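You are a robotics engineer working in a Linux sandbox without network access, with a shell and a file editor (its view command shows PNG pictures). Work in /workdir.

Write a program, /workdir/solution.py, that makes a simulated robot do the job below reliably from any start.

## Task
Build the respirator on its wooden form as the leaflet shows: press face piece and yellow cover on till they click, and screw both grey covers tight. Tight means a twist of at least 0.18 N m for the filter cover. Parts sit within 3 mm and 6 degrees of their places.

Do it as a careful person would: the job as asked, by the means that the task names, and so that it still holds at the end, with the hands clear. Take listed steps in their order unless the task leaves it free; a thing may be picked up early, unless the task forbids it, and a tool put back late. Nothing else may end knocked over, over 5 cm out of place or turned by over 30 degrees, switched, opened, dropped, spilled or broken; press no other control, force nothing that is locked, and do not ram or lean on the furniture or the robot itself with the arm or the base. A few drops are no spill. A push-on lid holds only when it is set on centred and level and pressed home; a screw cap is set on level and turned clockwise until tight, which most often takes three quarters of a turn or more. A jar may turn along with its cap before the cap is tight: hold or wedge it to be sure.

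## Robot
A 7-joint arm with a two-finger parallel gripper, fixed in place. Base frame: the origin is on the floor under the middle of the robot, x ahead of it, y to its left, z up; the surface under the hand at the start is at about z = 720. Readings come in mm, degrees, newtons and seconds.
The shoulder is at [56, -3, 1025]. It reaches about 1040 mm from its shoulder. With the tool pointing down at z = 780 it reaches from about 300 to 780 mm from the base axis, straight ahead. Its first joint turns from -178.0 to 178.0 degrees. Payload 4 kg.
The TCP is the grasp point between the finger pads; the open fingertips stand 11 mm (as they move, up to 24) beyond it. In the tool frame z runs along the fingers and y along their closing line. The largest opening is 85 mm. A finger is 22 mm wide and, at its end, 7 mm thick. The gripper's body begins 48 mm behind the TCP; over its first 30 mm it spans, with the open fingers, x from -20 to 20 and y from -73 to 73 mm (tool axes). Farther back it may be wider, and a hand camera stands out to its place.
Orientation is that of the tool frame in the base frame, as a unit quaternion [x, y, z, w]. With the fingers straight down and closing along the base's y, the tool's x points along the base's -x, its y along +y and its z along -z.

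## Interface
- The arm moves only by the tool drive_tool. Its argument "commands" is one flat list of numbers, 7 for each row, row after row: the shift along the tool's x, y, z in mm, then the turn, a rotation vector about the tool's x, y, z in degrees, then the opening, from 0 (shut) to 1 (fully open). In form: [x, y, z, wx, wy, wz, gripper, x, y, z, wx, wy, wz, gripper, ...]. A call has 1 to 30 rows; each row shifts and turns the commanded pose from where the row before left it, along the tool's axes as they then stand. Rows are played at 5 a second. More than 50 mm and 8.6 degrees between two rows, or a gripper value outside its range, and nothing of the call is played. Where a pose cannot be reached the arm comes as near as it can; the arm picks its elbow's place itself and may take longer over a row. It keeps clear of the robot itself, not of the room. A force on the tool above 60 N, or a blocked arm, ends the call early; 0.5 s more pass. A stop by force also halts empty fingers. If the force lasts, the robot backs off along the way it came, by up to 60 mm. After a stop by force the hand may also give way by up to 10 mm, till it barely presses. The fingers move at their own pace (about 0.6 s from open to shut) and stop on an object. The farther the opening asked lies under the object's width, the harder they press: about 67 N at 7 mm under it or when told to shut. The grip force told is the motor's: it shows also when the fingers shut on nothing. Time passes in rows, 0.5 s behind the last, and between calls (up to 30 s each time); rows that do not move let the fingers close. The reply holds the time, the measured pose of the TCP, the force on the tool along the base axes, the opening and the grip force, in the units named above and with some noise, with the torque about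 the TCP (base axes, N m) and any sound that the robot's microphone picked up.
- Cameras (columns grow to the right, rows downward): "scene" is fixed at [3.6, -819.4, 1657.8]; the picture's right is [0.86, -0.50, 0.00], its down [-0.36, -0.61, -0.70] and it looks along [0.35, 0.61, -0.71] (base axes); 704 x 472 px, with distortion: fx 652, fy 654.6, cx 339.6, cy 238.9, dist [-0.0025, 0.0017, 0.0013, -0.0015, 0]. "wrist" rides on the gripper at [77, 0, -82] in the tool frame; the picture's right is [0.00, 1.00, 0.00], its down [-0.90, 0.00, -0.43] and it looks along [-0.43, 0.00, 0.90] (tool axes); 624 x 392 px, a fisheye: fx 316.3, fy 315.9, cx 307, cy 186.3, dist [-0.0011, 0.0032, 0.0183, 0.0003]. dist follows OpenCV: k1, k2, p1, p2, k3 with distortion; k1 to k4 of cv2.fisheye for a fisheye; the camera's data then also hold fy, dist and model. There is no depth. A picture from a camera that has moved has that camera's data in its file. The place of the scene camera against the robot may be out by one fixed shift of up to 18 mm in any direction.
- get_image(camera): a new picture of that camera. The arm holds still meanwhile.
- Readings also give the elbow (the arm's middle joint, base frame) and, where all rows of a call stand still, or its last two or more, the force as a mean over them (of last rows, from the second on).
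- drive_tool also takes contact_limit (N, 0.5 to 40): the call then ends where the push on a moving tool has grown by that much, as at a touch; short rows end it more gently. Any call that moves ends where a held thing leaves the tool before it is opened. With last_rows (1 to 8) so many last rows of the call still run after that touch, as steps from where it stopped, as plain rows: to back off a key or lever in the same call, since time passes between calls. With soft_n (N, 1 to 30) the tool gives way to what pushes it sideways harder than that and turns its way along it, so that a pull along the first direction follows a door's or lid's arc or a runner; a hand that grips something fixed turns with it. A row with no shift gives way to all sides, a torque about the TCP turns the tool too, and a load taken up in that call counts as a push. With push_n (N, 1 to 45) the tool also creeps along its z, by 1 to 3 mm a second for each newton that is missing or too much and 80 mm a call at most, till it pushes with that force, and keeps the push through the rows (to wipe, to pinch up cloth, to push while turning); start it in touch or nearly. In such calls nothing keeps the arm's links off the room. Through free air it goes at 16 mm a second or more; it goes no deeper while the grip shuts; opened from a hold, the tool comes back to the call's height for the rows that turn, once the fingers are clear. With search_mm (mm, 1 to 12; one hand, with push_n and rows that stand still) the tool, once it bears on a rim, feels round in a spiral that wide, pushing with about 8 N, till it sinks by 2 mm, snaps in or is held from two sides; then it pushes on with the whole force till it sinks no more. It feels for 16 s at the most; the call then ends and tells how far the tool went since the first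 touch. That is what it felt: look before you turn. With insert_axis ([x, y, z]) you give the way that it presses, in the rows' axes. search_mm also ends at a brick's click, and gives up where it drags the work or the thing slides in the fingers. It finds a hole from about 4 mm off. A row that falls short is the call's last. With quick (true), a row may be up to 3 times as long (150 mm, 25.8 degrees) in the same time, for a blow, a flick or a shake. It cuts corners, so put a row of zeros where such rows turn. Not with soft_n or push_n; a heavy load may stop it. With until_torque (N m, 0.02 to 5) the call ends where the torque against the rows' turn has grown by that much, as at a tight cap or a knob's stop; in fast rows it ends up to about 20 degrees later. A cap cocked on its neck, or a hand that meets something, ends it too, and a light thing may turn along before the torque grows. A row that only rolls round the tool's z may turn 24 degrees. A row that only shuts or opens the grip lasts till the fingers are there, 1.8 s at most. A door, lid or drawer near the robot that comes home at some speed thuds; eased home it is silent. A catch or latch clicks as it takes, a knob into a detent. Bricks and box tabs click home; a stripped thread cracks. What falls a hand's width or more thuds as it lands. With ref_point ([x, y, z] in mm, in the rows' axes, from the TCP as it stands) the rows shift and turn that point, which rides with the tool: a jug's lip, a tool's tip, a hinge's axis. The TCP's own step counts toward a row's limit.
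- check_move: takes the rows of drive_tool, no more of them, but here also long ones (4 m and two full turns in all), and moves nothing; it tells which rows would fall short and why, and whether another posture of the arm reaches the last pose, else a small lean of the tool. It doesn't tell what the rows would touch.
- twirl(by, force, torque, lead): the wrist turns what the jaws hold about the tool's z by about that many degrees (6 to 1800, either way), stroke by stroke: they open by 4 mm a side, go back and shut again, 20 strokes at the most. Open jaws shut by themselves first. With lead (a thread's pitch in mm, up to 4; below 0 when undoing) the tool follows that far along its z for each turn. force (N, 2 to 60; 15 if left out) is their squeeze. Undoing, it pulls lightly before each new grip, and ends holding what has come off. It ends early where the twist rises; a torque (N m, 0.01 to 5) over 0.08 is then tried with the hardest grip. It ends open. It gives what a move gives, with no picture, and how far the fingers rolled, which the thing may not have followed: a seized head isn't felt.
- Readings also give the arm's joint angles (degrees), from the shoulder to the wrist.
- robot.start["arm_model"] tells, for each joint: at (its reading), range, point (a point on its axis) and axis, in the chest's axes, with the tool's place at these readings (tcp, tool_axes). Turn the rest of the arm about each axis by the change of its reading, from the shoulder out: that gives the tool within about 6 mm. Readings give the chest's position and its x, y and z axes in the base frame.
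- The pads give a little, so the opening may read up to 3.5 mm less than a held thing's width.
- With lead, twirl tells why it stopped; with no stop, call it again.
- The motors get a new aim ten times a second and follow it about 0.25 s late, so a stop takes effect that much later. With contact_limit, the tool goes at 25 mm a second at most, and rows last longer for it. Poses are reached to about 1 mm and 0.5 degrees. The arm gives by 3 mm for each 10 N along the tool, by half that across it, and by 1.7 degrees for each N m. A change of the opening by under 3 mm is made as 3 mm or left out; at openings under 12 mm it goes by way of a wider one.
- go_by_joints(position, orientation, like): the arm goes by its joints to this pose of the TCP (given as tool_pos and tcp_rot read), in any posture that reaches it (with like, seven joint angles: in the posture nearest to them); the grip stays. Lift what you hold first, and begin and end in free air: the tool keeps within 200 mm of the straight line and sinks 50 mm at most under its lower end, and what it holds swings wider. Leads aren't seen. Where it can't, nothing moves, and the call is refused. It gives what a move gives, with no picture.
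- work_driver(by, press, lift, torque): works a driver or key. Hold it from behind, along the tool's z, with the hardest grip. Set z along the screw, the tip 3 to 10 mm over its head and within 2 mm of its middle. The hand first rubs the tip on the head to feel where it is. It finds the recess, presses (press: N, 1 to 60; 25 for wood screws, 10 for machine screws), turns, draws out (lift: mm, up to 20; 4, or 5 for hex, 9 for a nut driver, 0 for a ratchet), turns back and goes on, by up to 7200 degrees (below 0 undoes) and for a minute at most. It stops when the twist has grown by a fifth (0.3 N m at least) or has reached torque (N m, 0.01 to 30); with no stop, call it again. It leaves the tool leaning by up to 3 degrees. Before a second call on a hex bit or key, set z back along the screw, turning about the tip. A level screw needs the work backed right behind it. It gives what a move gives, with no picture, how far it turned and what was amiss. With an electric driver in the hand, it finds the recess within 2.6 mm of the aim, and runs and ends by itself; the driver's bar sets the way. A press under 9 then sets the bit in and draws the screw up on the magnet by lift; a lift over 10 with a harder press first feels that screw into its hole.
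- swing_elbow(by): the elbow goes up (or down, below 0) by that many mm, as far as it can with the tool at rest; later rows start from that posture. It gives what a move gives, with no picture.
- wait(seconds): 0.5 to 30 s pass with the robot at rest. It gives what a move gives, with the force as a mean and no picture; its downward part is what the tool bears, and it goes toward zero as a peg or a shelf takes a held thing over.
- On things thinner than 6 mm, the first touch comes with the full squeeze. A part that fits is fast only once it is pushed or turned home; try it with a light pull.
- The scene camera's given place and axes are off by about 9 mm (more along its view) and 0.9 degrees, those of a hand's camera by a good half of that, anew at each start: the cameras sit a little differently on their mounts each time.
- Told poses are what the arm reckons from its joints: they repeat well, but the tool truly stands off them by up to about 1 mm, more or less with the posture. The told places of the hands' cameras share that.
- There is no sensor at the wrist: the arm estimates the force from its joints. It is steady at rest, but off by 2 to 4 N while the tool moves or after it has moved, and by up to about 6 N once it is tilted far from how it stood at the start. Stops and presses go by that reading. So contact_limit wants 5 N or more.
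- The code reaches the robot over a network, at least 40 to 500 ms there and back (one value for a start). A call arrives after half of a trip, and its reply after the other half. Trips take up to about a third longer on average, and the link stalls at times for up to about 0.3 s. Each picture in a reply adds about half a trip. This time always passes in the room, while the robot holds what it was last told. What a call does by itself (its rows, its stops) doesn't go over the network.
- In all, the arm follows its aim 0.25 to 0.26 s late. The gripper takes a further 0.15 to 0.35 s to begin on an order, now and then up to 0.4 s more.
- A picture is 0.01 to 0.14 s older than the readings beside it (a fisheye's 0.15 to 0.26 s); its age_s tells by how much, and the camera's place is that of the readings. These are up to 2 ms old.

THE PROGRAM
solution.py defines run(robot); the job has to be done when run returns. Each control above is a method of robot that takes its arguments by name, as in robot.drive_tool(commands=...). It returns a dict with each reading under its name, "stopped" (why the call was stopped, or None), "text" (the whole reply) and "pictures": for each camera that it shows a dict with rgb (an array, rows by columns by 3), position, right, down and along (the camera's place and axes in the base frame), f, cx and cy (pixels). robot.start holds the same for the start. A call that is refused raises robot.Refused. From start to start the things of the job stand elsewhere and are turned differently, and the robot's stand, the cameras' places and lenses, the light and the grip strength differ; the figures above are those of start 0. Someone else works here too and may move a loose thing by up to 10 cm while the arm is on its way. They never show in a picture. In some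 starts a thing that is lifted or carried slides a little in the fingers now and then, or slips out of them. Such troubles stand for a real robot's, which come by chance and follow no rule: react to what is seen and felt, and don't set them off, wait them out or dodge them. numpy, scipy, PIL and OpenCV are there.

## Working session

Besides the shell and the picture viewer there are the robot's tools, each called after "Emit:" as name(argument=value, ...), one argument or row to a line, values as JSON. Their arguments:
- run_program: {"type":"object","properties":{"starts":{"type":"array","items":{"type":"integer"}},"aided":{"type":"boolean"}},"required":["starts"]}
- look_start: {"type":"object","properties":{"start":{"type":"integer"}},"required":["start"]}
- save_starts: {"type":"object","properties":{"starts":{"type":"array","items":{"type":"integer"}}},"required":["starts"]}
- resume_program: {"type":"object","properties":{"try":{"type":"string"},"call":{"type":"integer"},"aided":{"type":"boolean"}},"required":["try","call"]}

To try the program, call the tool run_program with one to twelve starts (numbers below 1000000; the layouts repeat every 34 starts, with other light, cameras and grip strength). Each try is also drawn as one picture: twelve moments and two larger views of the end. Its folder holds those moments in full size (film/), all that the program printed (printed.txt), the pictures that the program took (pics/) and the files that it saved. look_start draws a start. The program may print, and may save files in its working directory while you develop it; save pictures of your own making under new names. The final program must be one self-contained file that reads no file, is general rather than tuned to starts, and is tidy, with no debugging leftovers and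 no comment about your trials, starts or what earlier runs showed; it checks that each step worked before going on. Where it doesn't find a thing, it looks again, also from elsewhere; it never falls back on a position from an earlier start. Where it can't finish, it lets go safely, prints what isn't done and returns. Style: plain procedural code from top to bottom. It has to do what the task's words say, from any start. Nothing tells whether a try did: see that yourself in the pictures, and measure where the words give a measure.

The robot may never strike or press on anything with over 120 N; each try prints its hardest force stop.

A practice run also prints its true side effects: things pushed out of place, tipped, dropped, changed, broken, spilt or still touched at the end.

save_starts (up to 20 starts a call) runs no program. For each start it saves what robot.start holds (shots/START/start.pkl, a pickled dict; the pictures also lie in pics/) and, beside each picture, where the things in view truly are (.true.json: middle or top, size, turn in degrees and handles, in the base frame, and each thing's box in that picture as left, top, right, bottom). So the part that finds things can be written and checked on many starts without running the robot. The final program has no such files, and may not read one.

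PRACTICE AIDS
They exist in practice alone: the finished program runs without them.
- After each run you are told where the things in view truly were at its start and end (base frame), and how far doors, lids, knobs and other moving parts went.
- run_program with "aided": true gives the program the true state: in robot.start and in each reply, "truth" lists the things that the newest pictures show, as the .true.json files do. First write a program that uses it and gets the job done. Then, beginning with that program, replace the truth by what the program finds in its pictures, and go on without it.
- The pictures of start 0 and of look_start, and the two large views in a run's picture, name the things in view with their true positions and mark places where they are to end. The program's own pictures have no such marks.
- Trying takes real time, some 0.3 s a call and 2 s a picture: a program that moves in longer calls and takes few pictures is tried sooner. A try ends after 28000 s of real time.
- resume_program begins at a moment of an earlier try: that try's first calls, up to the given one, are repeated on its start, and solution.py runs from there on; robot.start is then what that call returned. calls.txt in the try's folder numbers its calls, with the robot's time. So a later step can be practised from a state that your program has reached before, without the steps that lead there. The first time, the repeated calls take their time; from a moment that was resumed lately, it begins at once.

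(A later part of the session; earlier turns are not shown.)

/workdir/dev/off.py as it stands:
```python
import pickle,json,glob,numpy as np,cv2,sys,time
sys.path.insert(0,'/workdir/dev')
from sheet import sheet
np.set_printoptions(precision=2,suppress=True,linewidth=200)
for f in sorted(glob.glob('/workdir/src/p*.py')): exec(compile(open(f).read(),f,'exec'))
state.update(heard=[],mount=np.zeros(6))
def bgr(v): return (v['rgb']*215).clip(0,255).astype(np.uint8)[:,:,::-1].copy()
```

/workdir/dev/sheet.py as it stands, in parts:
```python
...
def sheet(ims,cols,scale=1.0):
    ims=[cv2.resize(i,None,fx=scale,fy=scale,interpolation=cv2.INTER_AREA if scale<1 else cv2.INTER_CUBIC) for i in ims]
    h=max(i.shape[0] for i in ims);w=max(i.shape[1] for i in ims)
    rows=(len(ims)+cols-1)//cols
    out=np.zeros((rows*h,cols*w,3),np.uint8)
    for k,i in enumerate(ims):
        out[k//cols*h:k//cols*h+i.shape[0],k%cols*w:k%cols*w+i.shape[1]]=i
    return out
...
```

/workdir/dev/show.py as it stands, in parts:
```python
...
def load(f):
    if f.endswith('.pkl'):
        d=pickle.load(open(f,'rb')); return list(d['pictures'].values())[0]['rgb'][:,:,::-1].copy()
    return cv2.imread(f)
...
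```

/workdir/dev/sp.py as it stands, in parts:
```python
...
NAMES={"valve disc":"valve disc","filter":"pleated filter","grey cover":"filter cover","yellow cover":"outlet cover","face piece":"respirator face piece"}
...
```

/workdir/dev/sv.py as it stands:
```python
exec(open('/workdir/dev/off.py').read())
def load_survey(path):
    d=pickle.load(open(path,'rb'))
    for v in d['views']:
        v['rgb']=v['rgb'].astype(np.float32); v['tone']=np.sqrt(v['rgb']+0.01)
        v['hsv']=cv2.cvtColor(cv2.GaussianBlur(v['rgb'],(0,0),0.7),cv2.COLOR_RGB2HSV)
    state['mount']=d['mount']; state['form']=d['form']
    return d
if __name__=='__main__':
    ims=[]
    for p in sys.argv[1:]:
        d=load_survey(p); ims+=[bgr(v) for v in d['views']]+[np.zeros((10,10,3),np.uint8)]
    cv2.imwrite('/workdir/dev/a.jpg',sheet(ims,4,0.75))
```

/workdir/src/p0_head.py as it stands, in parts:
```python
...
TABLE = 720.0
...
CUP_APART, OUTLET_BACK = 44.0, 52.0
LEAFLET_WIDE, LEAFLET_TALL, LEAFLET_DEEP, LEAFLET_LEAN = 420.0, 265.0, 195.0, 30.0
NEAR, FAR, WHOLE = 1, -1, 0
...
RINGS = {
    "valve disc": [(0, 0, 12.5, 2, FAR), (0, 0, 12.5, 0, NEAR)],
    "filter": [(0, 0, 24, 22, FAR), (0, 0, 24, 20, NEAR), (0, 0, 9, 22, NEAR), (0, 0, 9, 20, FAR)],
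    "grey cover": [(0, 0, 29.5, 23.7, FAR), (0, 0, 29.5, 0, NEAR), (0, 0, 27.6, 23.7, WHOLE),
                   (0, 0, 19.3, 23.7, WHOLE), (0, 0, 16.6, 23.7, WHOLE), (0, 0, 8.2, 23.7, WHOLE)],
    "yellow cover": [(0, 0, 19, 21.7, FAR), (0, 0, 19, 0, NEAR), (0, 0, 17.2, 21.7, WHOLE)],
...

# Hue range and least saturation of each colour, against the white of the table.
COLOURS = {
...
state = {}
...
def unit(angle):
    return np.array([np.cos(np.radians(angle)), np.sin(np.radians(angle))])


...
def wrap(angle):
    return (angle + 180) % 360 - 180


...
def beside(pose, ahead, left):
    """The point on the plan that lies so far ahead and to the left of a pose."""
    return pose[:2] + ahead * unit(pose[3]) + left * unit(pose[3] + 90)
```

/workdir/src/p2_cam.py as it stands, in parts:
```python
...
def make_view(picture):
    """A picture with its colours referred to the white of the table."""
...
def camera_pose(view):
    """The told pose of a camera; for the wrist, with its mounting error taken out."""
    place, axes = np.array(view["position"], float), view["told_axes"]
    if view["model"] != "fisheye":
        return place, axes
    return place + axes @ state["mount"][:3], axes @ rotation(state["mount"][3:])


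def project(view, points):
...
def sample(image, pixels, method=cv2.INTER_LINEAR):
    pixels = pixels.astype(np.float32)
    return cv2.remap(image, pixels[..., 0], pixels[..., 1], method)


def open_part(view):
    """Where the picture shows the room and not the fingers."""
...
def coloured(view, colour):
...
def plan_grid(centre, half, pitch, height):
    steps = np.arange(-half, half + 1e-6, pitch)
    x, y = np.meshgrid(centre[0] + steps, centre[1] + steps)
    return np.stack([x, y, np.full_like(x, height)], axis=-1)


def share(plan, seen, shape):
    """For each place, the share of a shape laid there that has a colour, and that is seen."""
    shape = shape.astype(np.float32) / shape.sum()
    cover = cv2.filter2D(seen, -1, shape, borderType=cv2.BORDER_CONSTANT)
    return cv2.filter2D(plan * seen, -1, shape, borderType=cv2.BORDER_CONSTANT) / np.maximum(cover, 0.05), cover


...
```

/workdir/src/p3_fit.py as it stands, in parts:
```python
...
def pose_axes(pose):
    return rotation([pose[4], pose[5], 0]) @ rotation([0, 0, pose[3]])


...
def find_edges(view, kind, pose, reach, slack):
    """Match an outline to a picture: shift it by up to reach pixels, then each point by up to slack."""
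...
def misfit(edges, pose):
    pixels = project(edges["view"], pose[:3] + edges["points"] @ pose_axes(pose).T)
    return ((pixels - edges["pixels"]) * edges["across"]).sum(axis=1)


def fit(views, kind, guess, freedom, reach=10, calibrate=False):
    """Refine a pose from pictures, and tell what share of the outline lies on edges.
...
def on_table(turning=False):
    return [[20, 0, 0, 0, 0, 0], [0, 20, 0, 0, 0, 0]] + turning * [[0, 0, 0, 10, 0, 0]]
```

```bash
cd /workdir && ls runs/005_start9 runs/008_start9 runs/009_start9 runs/010_start9 runs/011_start9 | head -120; cat > dev/fp.py <<'E'
exec(open('/workdir/dev/sp.py').read().split("if __name__=='__main__':\n  LF")[0])
ims=[]
for p in sorted(glob.glob('/workdir/runs/01[23]_*/survey.pkl')):
    d=load_survey(p); V=d['views']
    T=[t for t in d['truth'] if t['name']==NAMES['face piece']][0]
    pose=np.array([*T['centre'][:2],720,T['yaw']+90,0,0]); pose[:2]=beside(pose,3.6,0)
    g=plan_grid([0,0],100,1,0); P=pose[:3]+g@pose_axes(pose).T+[0,0,58]
    v=V[5]; px=project(v,P)
    im=sample(bgr(v),px); m=np.dstack([sample(coloured(v,c),px) for c in('blue','black','white')])
    ims+=[im,(m*255).astype(np.uint8)]
cv2.imwrite('/workdir/dev/a.jpg',sheet(ims,8,1.0))
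E
python3 dev/fp.py
```

```text
runs/005_start9:
calls.txt
cover0.pkl
cover1.pkl
cover2.pkl
cover3.pkl
face0.pkl
face1.pkl
face2.pkl
face3.pkl
face4.pkl
face5.pkl
face6.pkl
face7.pkl
face8.pkl
face9.pkl
film
film.png
filt0.pkl
filt1.pkl
filt2.pkl
filt3.pkl
form0.pkl
form1.pkl
form2.pkl
form3.pkl
form4.pkl
form5.pkl
form6.pkl
form7.pkl
form8.pkl
form9.pkl
grip0.pkl
grip1.pkl
outlet0.pkl
outlet1.pkl
outlet2.pkl
pics
printed.txt
solution.py
valve0.pkl
valve1.pkl
valve2.pkl
valve3.pkl

runs/008_start9:
calls.txt
f0.pkl
f1.pkl
f2.pkl
f3.pkl
f3s.pkl
f4.pkl
film
film.png
pics
printed.txt
solution.py

runs/009_start9:
calls.txt
film
film.png
pics
printed.txt
solution.py
v0_g.pkl
v0_i.pkl
v0_l.pkl
v0_o.pkl
v0_u.pkl
v1_g.pkl
v1_i.pkl
v1_l.pkl
v1_o.pkl
v1_u.pkl
v2_g.pkl
v2_i.pkl
v2_l.pkl
v2_o.pkl
v2_u.pkl

runs/010_start9:
c0_a.pkl
c0_g.pkl
c0_i.pkl
c0_l.pkl
c0_o.pkl
c0_u.pkl
calls.txt
film
film.png
p0_a.pkl
p0_g.pkl
p0_i.pkl
p0_l.pkl
p0_o.pkl
p0_u.pkl
p1_a.pkl
p1_g.pkl
p1_i.pkl
p1_l.pkl
p1_o.pkl
p1_u.pkl
pics
printed.txt
solution.py

runs/011_start9:
c1_a.pkl
c1_g.pkl
c1_l.pkl
c1_o.pkl
c1_u.pkl
calls.txt
film
film.png
pics
printed.txt
solution.py
```

View /workdir/dev/a.jpg

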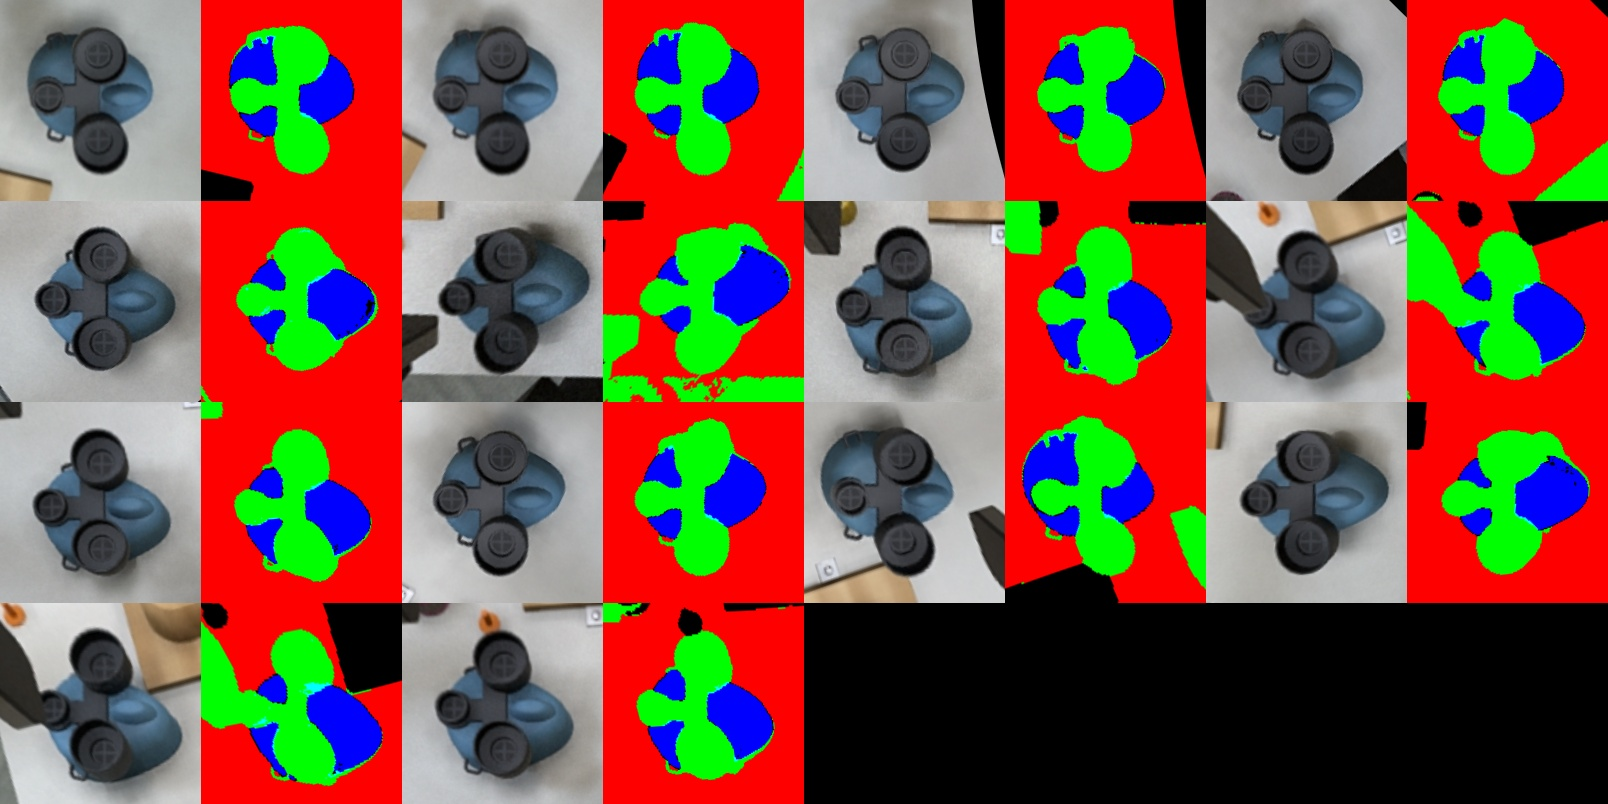

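```bash
cd /workdir && python3 - <<'E'
s=open('src/p0_head.py').read()
s=s.replace('''# Hue range and least''','''# How each part looks from above at a height: colour, weight, and patches (ahead, left, inner and outer radius).
PATTERNS = {
    "valve disc": (2, [("orange", 1, [(0, 0, 0, 12.5)]), ("orange", -1, [(0, 0, 15, 24)])]),
    "filter": (22, [("pink", 1, [(0, 0, 9, 24)]), ("pink", -1, [(0, 0, 26, 36)])]),
    "grey cover": (23, [("grey", 1, [(0, 0, 0, 29.5)]), ("grey", -1, [(0, 0, 32, 42)])]),
    "yellow cover": (21, [("yellow", 1, [(0, 0, 0, 19)]), ("yellow", -1, [(0, 0, 21, 31)])]),
    "face piece": (58, [
        ("black", 0.6, [(0, -CUP_APART, 0, 27), (0, CUP_APART, 0, 27), (-OUTLET_BACK, 0, 0, 17), (-12, 0, 0, 18)]),
        ("blue", 0.4, [(32, 0, 0, 18), (-32, -27, 0, 9), (-32, 27, 0, 9)]),
        ("black", -0.4, [(36, 0, 0, 24), (-38, -34, 0, 16), (-38, 34, 0, 16), (0, -84, 0, 12), (0, 84, 0, 12)])]),
}

# Hue range and least''')
open('src/p0_head.py','w').write(s)
E
cat > src/p5_find.py <<'E'
# ---------------------------------------------------------------- finding parts

def by_leaflet(points):
    """How far points lie behind the leaflet's face, beyond its side edges, and above the table."""
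    pose = state["leaflet"]
    offsets, height = points[..., :2] - pose[:2], points[..., 2] - TABLE
    return (offsets @ unit(pose[3]) - height * np.tan(np.radians(LEAFLET_LEAN)),
            np.abs(offsets @ unit(pose[3] + 90)) - pose[4], height)


def in_sight(view, points):
    """Which points of a grid are in the picture, with neither fingers nor leaflet in front."""
    eye = camera_pose(view)[0]
    depth, eye_depth = by_leaflet(points)[0], by_leaflet(eye)[0]
    _, aside, height = by_leaflet(points + (depth / (depth - eye_depth + 1e-9))[..., None] * (eye - points))
    hidden = (depth * eye_depth < 0) & (aside < 0) & (height < LEAFLET_TALL)
    return sample(open_part(view), project(view, points)) * ~hidden


def patch_shape(patches, turn, pitch):
    half = pitch * np.ceil(max(np.hypot(ahead, left) + outer for ahead, left, _, outer in patches) / pitch)
    local, shape = plan_grid([0, 0], half, pitch, 0)[..., :2], False
    for ahead, left, inner, outer in patches:
        distance = np.linalg.norm(local - ahead * unit(turn) - left * unit(turn + 90), axis=-1)
        shape = shape | ((distance >= inner) & (distance < outer))
    return shape


def spot(views, kind, centre, half, foot=TABLE):
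    """Scores and rough poses of what looks like a part in some pictures, the best first."""
    height, pattern = PATTERNS[kind]
    pitch, turns = (4.0, range(0, 360, 10)) if kind == "face piece" else (2.5, [0])
    grid = plan_grid(centre, half, pitch, foot + height)
    plans, seen = {colour: 0 for colour, _, _ in pattern}, 0
    for view in views:
        eye, pixels = camera_pose(view)[0], project(view, grid)
        steep = (eye[2] - foot) / np.linalg.norm(grid - eye, axis=-1)
        weight = in_sight(view, grid) * (steep ** 4).astype(np.float32)
        plans = {colour: plan + weight * sample(coloured(view, colour), pixels) for colour, plan in plans.items()}
        seen = seen + weight
    plans, seen = {colour: plan / (seen + 1e-6) for colour, plan in plans.items()}, (seen > 0.03).astype(np.float32)
    scores = []
    for turn in turns:
        shares = [share(plans[colour], seen, patch_shape(patches, turn, pitch)) for colour, _, patches in pattern]
        scores.append(sum(part[1] * found for part, (found, _) in zip(pattern, shares)) * (shares[0][1] > 0.75))
    score, turn = np.max(scores, axis=0), np.array(turns)[np.argmax(scores, axis=0)]
    peaks = (score == cv2.dilate(score, np.ones((15, 15)))) & (score > 0.3)
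    found = [(value, np.array([*point[:2], foot, angle, 0, 0]))
             for value, point, angle in zip(score[peaks], grid[peaks], turn[peaks])]
    return sorted(found, key=lambda each: -each[0])


def find_parts(views, kind, centre, half):
    """Poses of the parts of a kind that stand on the table around a place."""
    poses = []
    for score, pose in spot(views, kind, centre, half)[:8]:
        showing = [view for view in views if in_sight(view, pose[None, None, :3] + [0, 0, 10]).all()]
        nearest = sorted(showing, key=lambda view: np.linalg.norm(camera_pose(view)[0] - pose[:3]))[:2]
        if score < 0.42 or not nearest:
            continue
        blur = 4 * nearest[0]["f"] / np.linalg.norm(camera_pose(nearest[0])[0] - pose[:3])
        pose, quality = fit(nearest, kind, pose, on_table(kind == "face piece"), reach=np.ceil(blur))
        state.setdefault("log", []).append((kind, score, quality, pose))
        if score + quality > 1.1 and all(np.linalg.norm(pose[:2] - other[:2]) > 15 for other in poses):
            poses.append(pose)
    return poses


E
cat > dev/sp.py <<'E'
exec(open('/workdir/dev/sv.py').read().split("if __name__")[0])
NAMES={"valve disc":"valve disc","filter":"pleated filter","grey cover":"filter cover","yellow cover":"outlet cover","face piece":"respirator face piece"}
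if __name__=='__main__':
  LF=pickle.load(open('/workdir/dev/leaflets.pkl','rb'))
  for p in sorted(glob.glob('/workdir/runs/01[23]_*/survey.pkl')):
    d=load_survey(p); V=d['views']; form=d['form']; state['leaflet']=LF[p]; t=time.time()
    s=p[18:26]
    for kind in sys.argv[1:] or RINGS:
        TT=[t for t in d['truth'] if t['name']==NAMES[kind]]
        T=np.array([t['centre'][:2] for t in TT],float); state['log']=[]
        if kind=='face piece': T[0]+=3.6*unit(TT[0]['yaw']+90)
        r=find_parts(V,kind,form,560)
        s+=' | %s %d:'%(kind[:3],len(r))
        for _,sc,q,pose in state['log']:
            e=np.linalg.norm(T-pose[:2],axis=1).min()
            s+=' %.0f/%.0f/%s'%(100*sc,100*q,'%.1f'%e if e<10 else 'X')
            if kind=='face piece' and e<10: s+='(%.1f)'%wrap(pose[3]-TT[0]['yaw']-90)
    print(s,'t%.1f'%(time.time()-t))
E
python3 dev/sp.py "face piece" "grey cover" "valve disc"
```

```text
start1/s | fac 1: 90/56/0.9(-0.4) | gre 2: 73/83/0.5 71/86/0.5 49/31/X 44/33/X 42/10/X | val 3: 84/100/1.8 83/100/1.8 79/60/0.8 t2.3
start14/ | fac 1: 90/52/1.6(2.0) 43/27/X | gre 2: 71/64/3.3 67/81/2.4 54/22/X 50/30/X 48/30/X 47/34/X 46/0/X 43/34/X | val 3: 81/53/2.0 81/100/1.8 80/45/3.4 t2.2
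start2/s | fac 1: 89/56/1.1(0.5) | gre 2: 73/84/2.3 65/83/1.0 62/11/X 50/13/X 46/37/X | val 3: 95/100/X 85/100/1.4 85/66/0.5 t2.0
start9/s | fac 1: 89/60/1.2(0.1) | gre 2: 75/82/1.7 63/84/1.5 52/17/X 51/15/X 45/20/X 45/20/X 43/10/X | val 3: 91/100/0.7 88/99/2.3 87/72/1.3 t2.1
start0/s | fac 1: 90/57/2.0(1.5) | gre 2: 67/64/2.0 65/64/2.8 47/0/X 45/26/X 44/30/X 44/15/X 44/27/X 43/29/X | val 3: 79/95/2.0 79/98/1.7 77/65/2.6 t2.1
start10/ | fac 1: 86/52/0.8(-1.2) | gre 2: 67/83/1.5 62/84/0.5 | val 3: 91/100/1.2 90/86/1.0 84/100/0.6 t1.8
start11/ | fac 1: 91/58/1.7(0.2) | gre 2: 69/85/0.3 69/80/1.1 58/21/X 47/1/X 47/30/X 45/2/X 43/24/X | val 3: 89/82/1.4 86/88/1.9 84/99/1.7 t2.1
start13/ | fac 1: 88/55/0.9(-0.8) | gre 2: 75/79/2.0 75/17/X 70/82/2.1 55/18/X 51/11/X 48/0/X 46/10/X 45/35/X | val 3: 86/64/0.2 84/83/1.5 82/100/0.5 t2.1
start15/ | fac 1: 91/59/1.3(0.2) 43/20/X | gre 2: 74/81/1.2 59/76/1.7 55/25/X 46/24/X 46/0/X 44/17/X 43/36/X 43/24/X | val 3: 90/93/0.8 87/94/1.0 85/100/0.9 t1.9
start16/ | fac 1: 89/55/2.3(-0.2) | gre 2: 67/83/1.1 64/82/1.4 48/19/X 47/17/X 44/36/X 44/16/X | val 3: 86/93/1.5 85/84/1.1 84/99/2.4 t1.7
start18/ | fac 1: 87/53/0.9(0.2) 42/26/X | gre 2: 69/77/1.3 66/84/0.9 60/26/X 56/23/X 53/27/X 49/19/X 48/29/X 47/13/X | val 3: 88/93/1.1 87/100/1.1 87/100/1.8 t1.9
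start3/s | fac 1: 90/58/1.0(0.7) | gre 2: 77/84/2.8 74/82/1.9 46/25/X 45/21/X | val 3: 85/88/1.0 84/100/1.3 82/64/1.1 t1.6
start4/s | fac 1: 88/61/1.5(-0.6) | gre 2: 76/80/0.9 59/86/1.2 48/0/X 45/34/X | val 3: 87/100/1.7 87/94/1.3 85/94/1.6 t1.6
start7/s | fac 1: 90/55/1.3(1.0) | gre 2: 74/85/0.9 70/80/1.0 48/30/X 45/32/X 44/19/X 43/7/X | val 3: 89/80/0.6 88/94/1.0 88/77/1.9 43/58/X t1.7
```

```bash
cd /workdir && sed -i 's/if score + quality > 1.1 and/if score * quality > 0.3 and/' src/p5_find.py && cat > dev/ov.py <<'E'
exec(open('/workdir/dev/sp.py').read().split("if __name__=='__main__':\n  LF")[0])
def old_view(f):
    d=pickle.load(open(f,'rb'))
    state['at']=np.array(d['tool_pos']); state['axes']=Rotation.from_quat(d['tcp_rot']).as_matrix(); state['reply']=d
    return make_view(d['pictures']['wrist'])
def overlay(v,items,scale=3,crop=None,gain=1.0):
    im=(np.clip(v['rgb']*gain,0,1)**0.7*255).astype(np.uint8)[:,:,::-1]
    im=cv2.resize(im,None,fx=scale,fy=scale,interpolation=cv2.INTER_CUBIC); allp=[]
    for kind,pose in items:
        e=find_edges(v,kind,pose,0.5,1.25); m=misfit(e,pose)
        px=project(v,pose[:3]+e['points']@pose_axes(pose).T); allp.append(px)
        for p,w,mm,s in zip(px,e['weight'],m,e['seen']):
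            c=(0,255,0) if w>0.3 and abs(mm)<0.9 else (0,0,255) if s else (255,0,0)
            cv2.circle(im,tuple(np.rint((p+0.5)*scale-0.5).astype(int).tolist()),1,c,-1)
    if crop is None:
        a=np.concatenate(allp); crop=[*np.maximum(a.min(0)-25,0),*(a.max(0)+25)]
    c=(np.array(crop)*scale).astype(int)
    return im[c[1]:c[3],c[0]:c[2]]
E
cat > dev/t2.py <<'E'
exec(open('/workdir/dev/ov.py').read())
state['mount']=np.load('dev/dl9.npy'); print(state['mount']); state['leaflet']=np.array([2000,0,720,0,210.])
ims=[]
for f in ['005_start9/face0','005_start9/face3','005_start9/face5','005_start9/face7']:
    v=old_view('runs/'+f+'.pkl'); r=spot([v],'face piece',[376,93],130); print(f,state['at'],r[:2])
    pose,q=fit([v],'face piece',r[0][1],on_table(True),reach=8); print(pose,q)
    ims.append(overlay(v,[('face piece',pose)],gain=1.5))
cv2.imwrite('dev/a.jpg',sheet(ims,2,1))
E
python3 dev/t2.py
```

```text
[ 0.07  2.04  8.4  -0.41 -0.09  0.35]Traceback (most recent call last):
  File "/workdir/dev/t2.py", line 5, in <module>
    v=old_view('runs/'+f+'.pkl'); r=spot([v],'face piece',[376,93],130); print(f,state['at'],r[:2])
  File "<string>", line 4, in old_view
KeyError: 'tool_pos'
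```

View /workdir/dev/a.jpg

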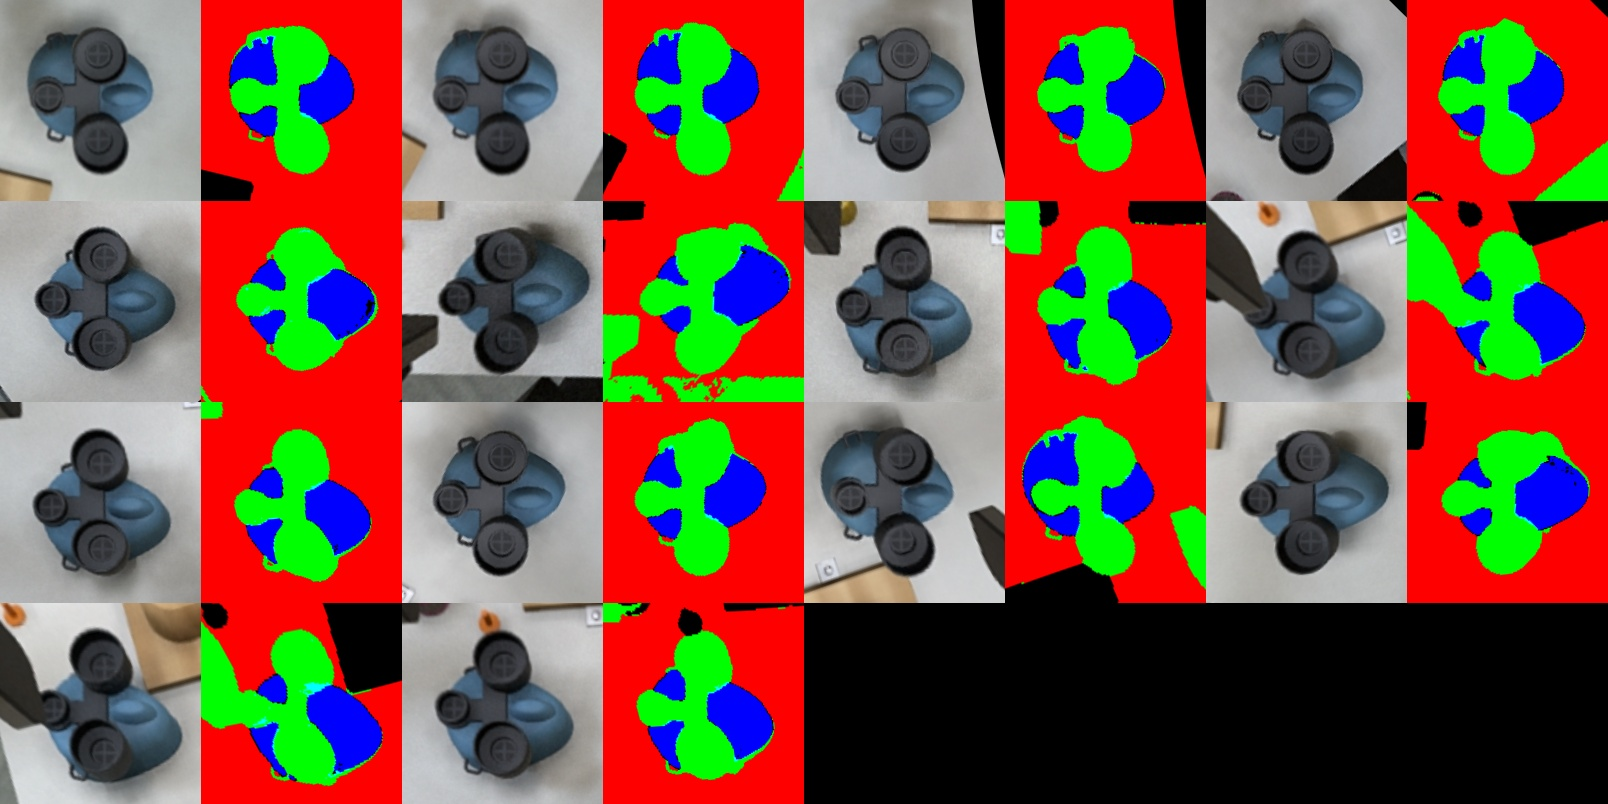

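```bash
cd /workdir && python3 - <<'E'
import pickle,numpy as np
from scipy.spatial.transform import Rotation as R
np.set_printoptions(precision=2,suppress=True,linewidth=200)
for s in range(20):
    d=pickle.load(open(f'shots/{s}/start.pkl','rb')); p=d['pictures']['wrist']; A=R.from_quat(d['tcp_rot']).as_matrix()
    print(s,(np.array(p['position'])-d['tool_pos'])@A,np.array(p['along'])@A,p['f'],p['rgb'].shape,p['model'],d['pictures']['scene']['model'])
d=pickle.load(open('runs/008_start9/f1.pkl','rb')); print(d.keys())
d=pickle.load(open('runs/010_start9/c0_l.pkl','rb')); print(d.keys())
E
```

```text
0 [ 76.44  -0.05 -81.25] [-0.43 -0.    0.9 ] 316.3 (392, 624, 3) fisheye radial
1 [ 78.6   0.4 -80.1] [-0.43 -0.    0.9 ] 316.3 (392, 624, 3) fisheye radial
2 [ 76.8   1.  -81.1] [-0.43  0.    0.9 ] 316.3 (392, 624, 3) fisheye radial
3 [ 77.24  -0.45 -80.95] [-0.43  0.    0.9 ] 316.3 (392, 624, 3) fisheye radial
4 [ 76.7   -0.39 -81.1 ] [-0.43 -0.    0.9 ] 316.3 (392, 624, 3) fisheye radial
5 [ 77.1  -0.5 -81. ] [-0.43 -0.    0.9 ] 316.3 (392, 624, 3) fisheye radial
6 [ 76.8   0.6 -80.9] [-0.43 -0.    0.9 ] 316.3 (392, 624, 3) fisheye radial
7 [ 77.5   0.2 -81.1] [-0.43 -0.    0.9 ] 316.3 (392, 624, 3) fisheye radial
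8 [ 76.2   -0.05 -81.  ] [-0.43  0.    0.9 ] 316.3 (392, 624, 3) fisheye radial
9 [ 77.06   0.7  -80.95] [-0.43  0.    0.9 ] 316.3 (392, 624, 3) fisheye radial
10 [ 77.44  -0.5  -81.26] [-0.43 -0.    0.9 ] 316.3 (392, 624, 3) fisheye radial
11 [ 77.6   -0.06 -81.1 ] [-0.43 -0.    0.9 ] 316.3 (392, 624, 3) fisheye radial
12 [ 77.7  -0.3 -80.8] [-0.43  0.    0.9 ] 316.3 (392, 624, 3) fisheye radial
13 [ 77.44  -0.6  -81.06] [-0.43  0.    0.9 ] 316.3 (392, 624, 3) fisheye radial
14 [ 77.26   0.88 -81.05] [-0.43  0.    0.9 ] 316.3 (392, 624, 3) fisheye radial
15 [ 77.4   0.2 -81.2] [-0.43 -0.    0.9 ] 316.3 (392, 624, 3) fisheye radial
16 [ 77.   -0.4 -81.1] [-0.43 -0.    0.9 ] 316.3 (392, 624, 3) fisheye radial
17 [ 76.4    0.55 -81.1 ] [-0.43 -0.    0.9 ] 316.3 (392, 624, 3) fisheye radial
18 [ 77.44  -0.1  -81.46] [-0.43 -0.    0.9 ] 316.3 (392, 624, 3) fisheye radial
19 [ 76.5    0.22 -81.2 ] [-0.43  0.    0.9 ] 316.3 (392, 624, 3) fisheye radial
dict_keys(['stopped', 'text', 'taken', 'truth', 'pictures', 'p', 'R'])
dict_keys(['stopped', 'text', 'taken', 'truth', 'pictures', 'p', 'R'])
```

```bash
cd /workdir && python3 - <<'E'
import pickle,numpy as np
from scipy.spatial.transform import Rotation as R
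np.set_printoptions(precision=2,suppress=True,linewidth=200)
for p in ['012_start1','013_start0','013_start18']:
    d=pickle.load(open(f'runs/{p}/survey.pkl','rb'))
    for v in d['views']:
        at,A,_=v['hand']; print(p,(np.array(v['position'])-at)@A, R.from_matrix(A.T@v['told_axes']).as_euler('xyz',degrees=True),v['age_s'])
E
```

```text
012_start1 [ 79.36  -0.68 -80.02] [-25.46   0.03  89.96] 0.206
012_start1 [ 79.86  -0.68 -79.97] [-25.5    0.09  89.92] 0.217
012_start1 [ 80.    -0.82 -80.07] [-25.51   0.06  89.91] 0.225
012_start1 [ 79.12   0.93 -79.95] [-25.47   0.05  90.13] 0.215
012_start1 [ 78.91   0.46 -80.2 ] [-25.49   0.01  89.99] 0.202
012_start1 [ 79.12   0.75 -80.24] [-25.5   -0.09  90.02] 0.2
012_start1 [ 80.11   0.24 -79.94] [-25.56  -0.01  89.95] 0.199
013_start0 [ 76.5   -0.54 -81.  ] [-25.48  -0.07  89.93] 0.205
013_start0 [ 77.12  -0.66 -81.2 ] [-25.49  -0.09  89.88] 0.2
013_start0 [ 77.23  -0.44 -81.1 ] [-25.49  -0.14  90.06] 0.218
013_start0 [ 76.68   0.92 -81.01] [-25.49  -0.03  89.99] 0.203
013_start0 [ 77.07   0.6  -81.22] [-25.44   0.    89.98] 0.205
013_start0 [ 76.77   0.8  -81.42] [-25.43   0.03  89.95] 0.23
013_start0 [ 77.61  -0.24 -81.1 ] [-25.49   0.03  89.98] 0.206
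013_start18 [ 77.09   0.57 -81.51] [-25.41   0.03  90.02] 0.24
013_start18 [ 77.5    0.35 -80.9 ] [-25.48   0.09  90.01] 0.25
013_start18 [ 77.3    0.45 -80.5 ] [-25.5    0.1   90.01] 0.253
013_start18 [ 76.36  -0.31 -81.42] [-25.48  -0.09  90.14] 0.228
013_start18 [ 76.16  -0.12 -81.02] [-25.49  -0.09  90.11] 0.234
013_start18 [ 76.27  -0.64 -81.31] [-25.57  -0.02  90.11] 0.244
013_start18 [ 76.5   -0.34 -81.5 ] [-25.47   0.14  89.86] 0.24
```

```bash
cd /workdir && python3 - <<'E'
s=open('dev/ov.py').read()
s=s.replace("state['at']=np.array(d['tool_pos']); state['axes']=Rotation.from_quat(d['tcp_rot']).as_matrix(); state['reply']=d","state['at']=np.array(d['p']); state['axes']=np.array(d['R']); state['reply']={'grip_width':w}").replace("def old_view(f):","def old_view(f,w=85):")
open('dev/ov.py','w').write(s)
E
python3 dev/t2.py
```

```text
[ 0.07  2.04  8.4  -0.41 -0.09  0.35]
005_start9/face0 [377.   92.8 840.9] [(np.float32(0.9226616), array([370.,  91., 720., 130.,   0.,   0.]))]
[372.57  95.9  720.   129.2    0.     0.  ] 0.7253012048192771
005_start9/face3 [374.4  92.9 841.7] [(np.float32(0.86310923), array([378.,  95., 720., 130.,   0.,   0.])), (np.float32(0.46140867), array([302.,  91., 720.,  60.,   0.,   0.]))]
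[373.42  96.32 720.   129.13   0.     0.  ] 0.7185185185185186
005_start9/face5 [376.   92.1 841.3] [(np.float32(0.8846743), array([374.,  99., 720., 130.,   0.,   0.])), (np.float32(0.488373), array([266., 123., 720.,   0.,   0.,   0.]))]
[373.14  96.61 720.   129.19   0.     0.  ] 0.6550868486352357
005_start9/face7 [344.4  93.  888. ] [(np.float32(0.94258225), array([374.,  95., 720., 130.,   0.,   0.])), (np.float32(0.4037603), array([254.,  99., 720., 180.,   0.,   0.]))]
[373.3   96.15 720.   129.3    0.     0.  ] 0.6666666666666666
```

View /workdir/dev/a.jpg

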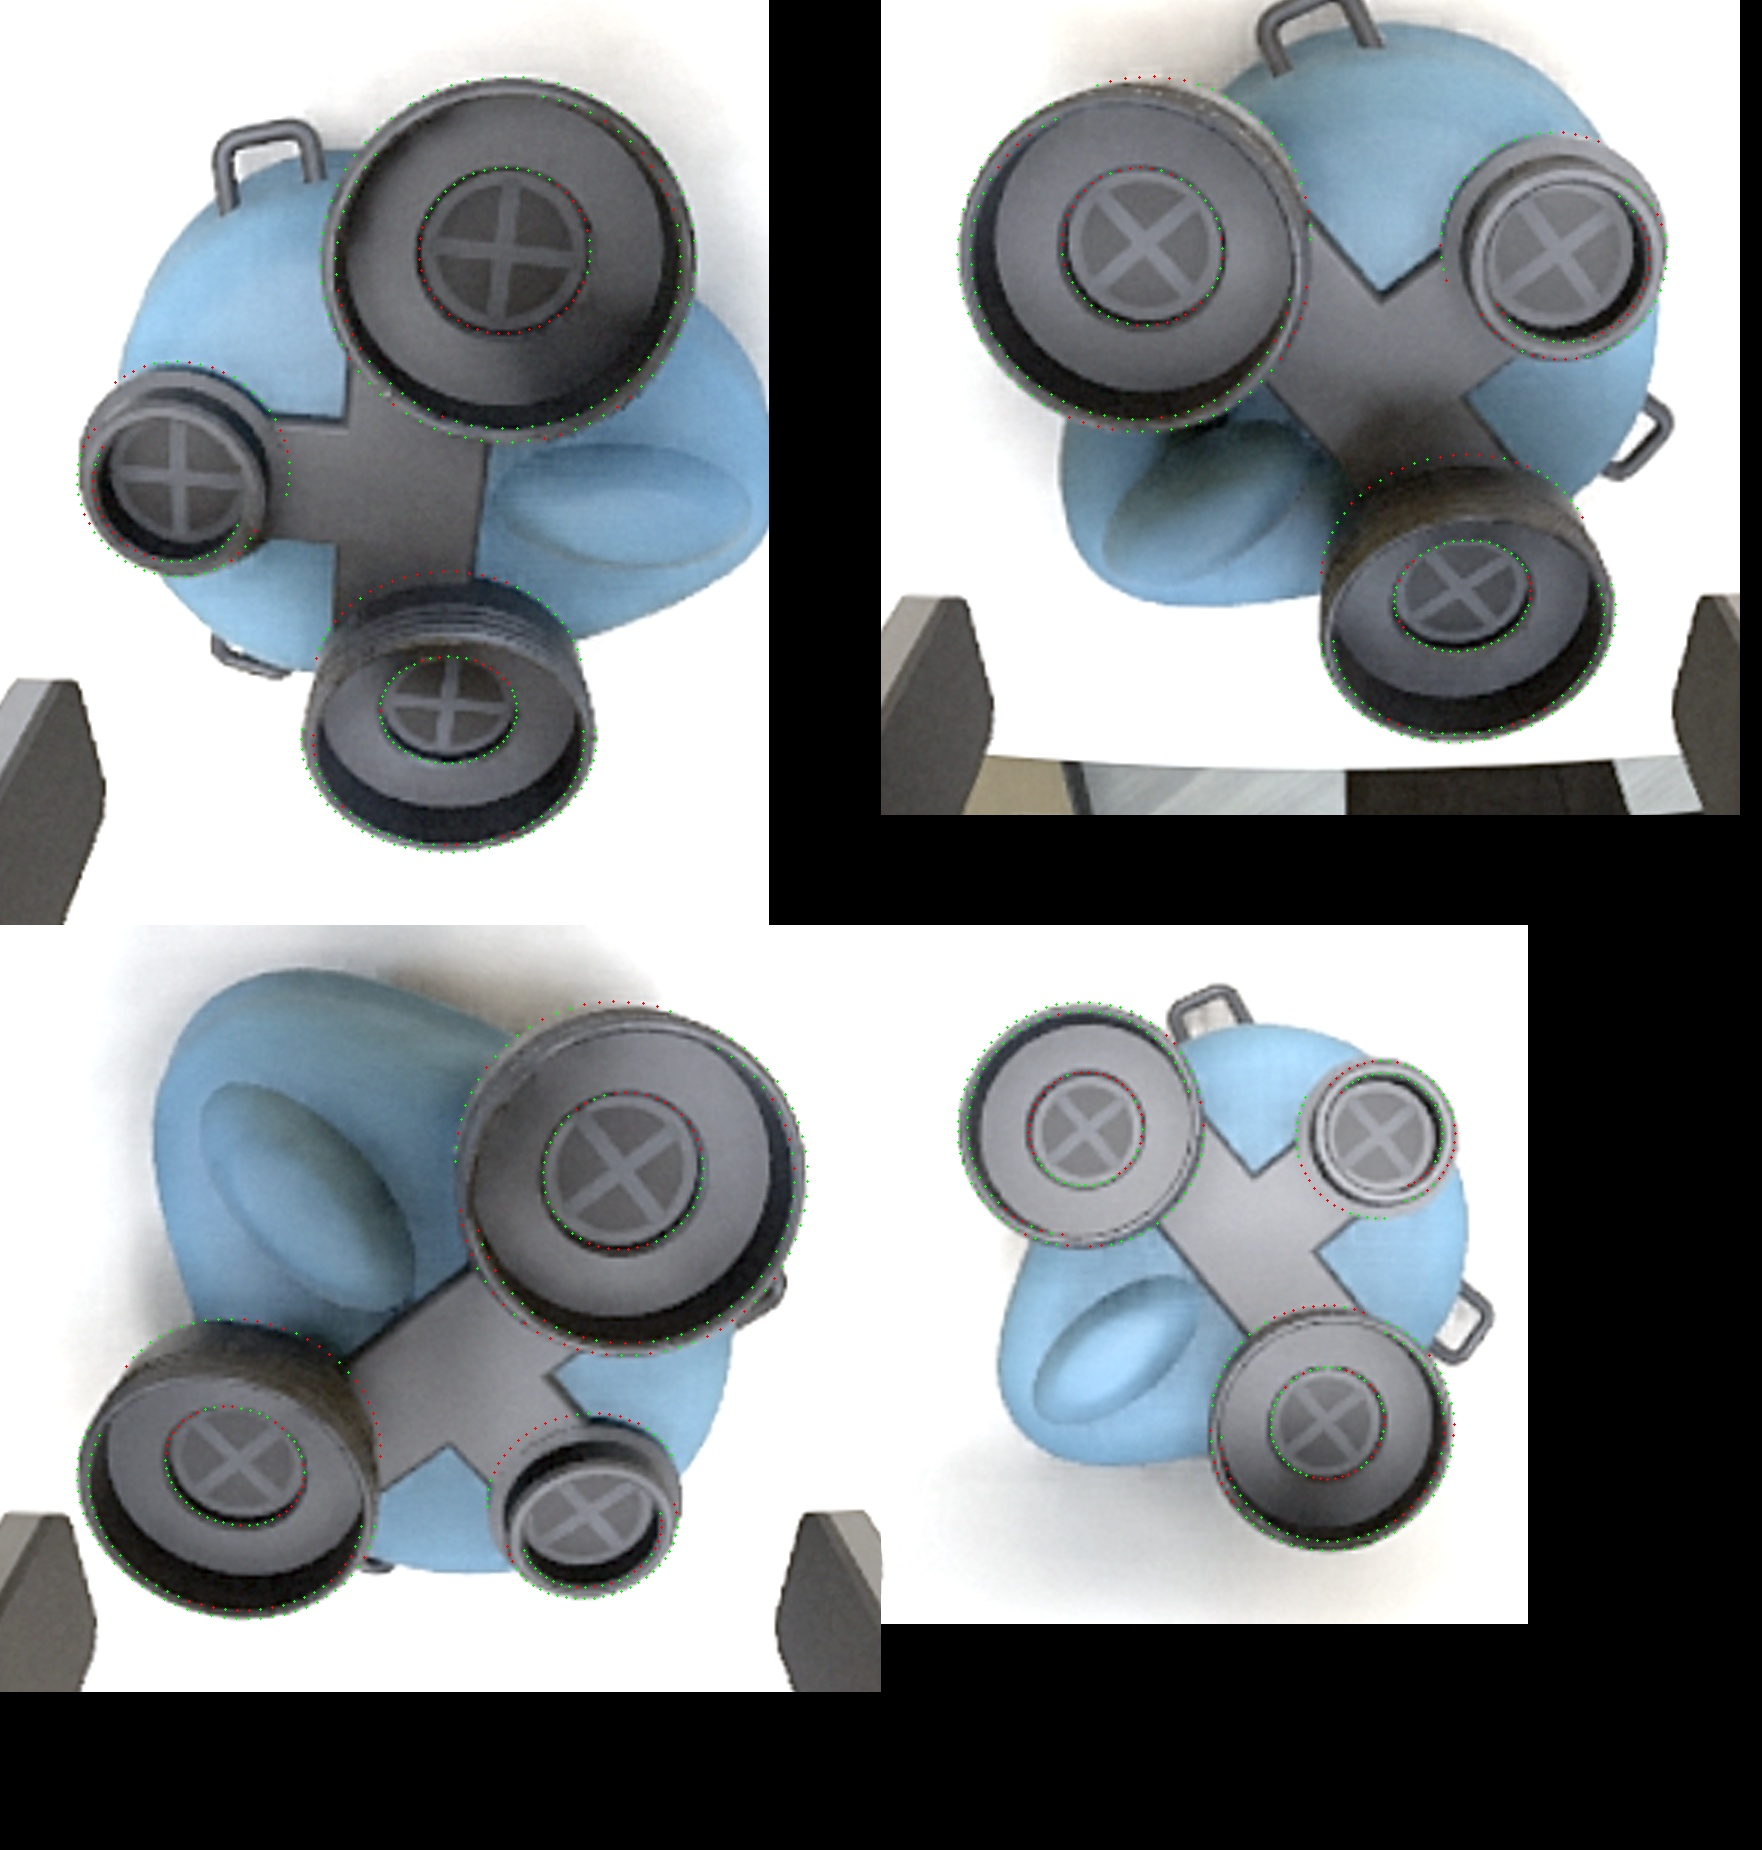

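```bash
cd /workdir && cat > dev/t3.py <<'E'
exec(open('/workdir/dev/ov.py').read())
state['mount']=np.load('dev/dl9.npy'); state['leaflet']=np.array([2000,0,720,0,210.])
def refine(kind,groups,views,pose,turning=False):
    for it in range(3):
        RINGS[kind]=[(a,l,r,h,s) for (cs,r,h,s) in groups for a,l in cs]
        poses=[fit([v],kind,pose,on_table(turning),reach=3) for v in views]
        for gi,(cs,r,h,s) in enumerate(groups):
            RINGS['t']=[(a,l,r,h,s) for a,l in cs]
            E=[(find_edges(v,'t',p,0.5,2.0 if it==0 else 1.25),p) for v,(p,_) in zip(views,poses)]
            def err(x):
                o=[]
                for e,p in E:
                    P=e['points'].copy(); C=np.array(cs,float); c=C[np.linalg.norm(P[:,None,:2]-C,axis=2).argmin(1)]
                    P[:,:2]=c+(P[:,:2]-c)*x[0]/r; P[:,2]=x[1]
                    o.append(misfit({**e,'points':P},p)*e['weight'])
                return np.concatenate(o+[0.3*(x-[r,h])])
            x=least_squares(err,[r,h],loss='cauchy',f_scale=0.5).x
            hit=sum(((abs(misfit(e,p))<0.9)*(e['weight']>0.3)).sum() for e,p in E)/sum(e['seen'].sum() for e,p in E)
            groups[gi]=(cs,x[0],x[1],s)
            if it==2: print(cs,'r %.2f h %.2f side %d hit %.2f w %.2f'%(x[0],x[1],s,hit,np.mean(np.concatenate([e['weight'] for e,p in E]))))
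    print(np.array([[*p[:2],p[3],q] for p,q in poses]))
if __name__=='__main__':
    views=[old_view('runs/005_start9/face%d.pkl'%i) for i in range(10)]
    C=[(0,44),(0,-44)]; O=[(-52,0)]
    refine('face piece',[(C,27,61.5,FAR),(C,27,44,NEAR),(C,24.8,61.5,FAR),(C,24.8,50,FAR),(C,13.2,50,FAR),(C,13.2,46.5,FAR),(C,13.2,50,NEAR),(C,24.8,61.5,NEAR),
      (O,16.3,54,FAR),(O,13.3,54,FAR),(O,13.3,46.5,FAR),(O,13.3,54,NEAR),(O,19.3,44,NEAR),(O,16.3,46.5,NEAR),(O,19.3,46.5,FAR)],views,np.array([373.2,96.2,720,129.2,0,0]),True)
    for n,kind,G,c in [('valve','valve disc',[([(0,0)],12.5,2,FAR),([(0,0)],12.5,0,NEAR),([(0,0)],4,18,FAR)],None),
        ('filt','filter',[([(0,0)],r,h,s) for _,_,r,h,s in RINGS['filter']]+[([(0,0)],24,0,NEAR),([(0,0)],9,22,FAR)],None),
        ('cover','grey cover',[([(0,0)],r,h,s) for _,_,r,h,s in RINGS['grey cover']],None),
        ('outlet','yellow cover',[([(0,0)],r,h,s) for _,_,r,h,s in RINGS['yellow cover']],None)]:
        views=[old_view(f) for f in sorted(glob.glob('runs/005_start9/%s?.pkl'%n))]
        p=find_parts(views,kind,views[0]['hand'][0],80); print(kind,p)
        if p: refine(kind,G,views,p[0])
E
python3 dev/t3.py
```

```text
[(0, 44), (0, -44)] r 27.09 h 61.19 side -1 hit 0.88 w 0.93
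[(0, 44), (0, -44)] r 26.72 h 41.78 side 1 hit 0.69 w 0.73
[(0, 44), (0, -44)] r 24.72 h 61.38 side -1 hit 0.83 w 0.89
[(0, 44), (0, -44)] r 24.55 h 50.82 side -1 hit 0.90 w 0.91
[(0, 44), (0, -44)] r 12.67 h 49.71 side -1 hit 0.81 w 0.90
[(0, 44), (0, -44)] r 12.92 h 47.02 side -1 hit 0.95 w 0.95
[(0, 44), (0, -44)] r 13.95 h 50.24 side 1 hit 0.76 w 0.78
[(0, 44), (0, -44)] r 24.83 h 60.59 side 1 hit 0.63 w 0.78
[(-52, 0)] r 16.37 h 53.75 side -1 hit 0.66 w 0.87
[(-52, 0)] r 13.04 h 53.31 side -1 hit 0.79 w 0.90
[(-52, 0)] r 13.04 h 46.98 side -1 hit 0.92 w 0.93
[(-52, 0)] r 14.02 h 54.73 side 1 hit 0.91 w 0.91
[(-52, 0)] r 19.32 h 43.12 side 1 hit 0.64 w 0.70
[(-52, 0)] r 16.48 h 46.77 side 1 hit 0.91 w 0.95
[(-52, 0)] r 19.14 h 46.94 side -1 hit 0.64 w 0.75
[[372.59  96.07 129.26   0.83]
 [372.92  96.35 129.18   0.81]
 [373.11  96.23 129.17   0.84]
 [373.38  96.34 129.09   0.78]
 [373.13  96.67 129.12   0.79]
 [373.06  96.45 129.24   0.79]
 [373.12  96.53 129.18   0.84]
 [373.06  96.27 129.19   0.8 ]
 [373.    96.8  129.1    0.72]
 [372.93  96.47 129.17   0.74]]
valve disc [array([572.99,  66.54, 720.  ,   0.  ,   0.  ,   0.  ])]
[(0, 0)] r 12.47 h 1.73 side -1 hit 0.97 w 0.97
[(0, 0)] r 12.47 h 0.17 side 1 hit 1.00 w 1.00
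[(0, 0)] r 3.87 h 18.24 side -1 hit 0.49 w 0.62
[[572.83  67.29   0.     0.92]
 [572.73  67.24   0.     0.91]
 [572.99  66.47   0.     0.88]
 [572.73  68.14   0.     0.67]]
filter [array([309.44, -74.03, 720.  ,   0.  ,   0.  ,   0.  ])]
[(0, 0)] r 23.92 h 21.82 side -1 hit 1.00 w 1.00
[(0, 0)] r 23.83 h 19.09 side 1 hit 0.88 w 0.96
[(0, 0)] r 8.94 h 22.17 side 1 hit 1.00 w 1.00
[(0, 0)] r 9.72 h 18.86 side -1 hit 0.47 w 0.63
[(0, 0)] r 23.99 h 0.75 side 1 hit 1.00 w 1.00
[(0, 0)] r 9.07 h 21.87 side -1 hit 1.00 w 1.00
[[308.97 -73.95   0.     0.89]
 [309.17 -73.93   0.     0.87]
 [309.35 -74.13   0.     0.88]
 [309.67 -73.89   0.     0.91]]
grey cover []
yellow cover [array([ 600.97, -439.36,  720.  ,    0.  ,    0.  ,    0.  ])]
[(0, 0)] r 19.16 h 20.78 side -1 hit 0.89 w 0.89
[(0, 0)] r 19.16 h 1.10 side 1 hit 0.93 w 0.97
[(0, 0)] r 16.99 h 21.90 side 0 hit 0.84 w 0.86
[[ 600.97 -439.72    0.      0.86]
 [ 601.2  -439.44    0.      0.88]
 [ 600.81 -439.28    0.      0.88]]
```

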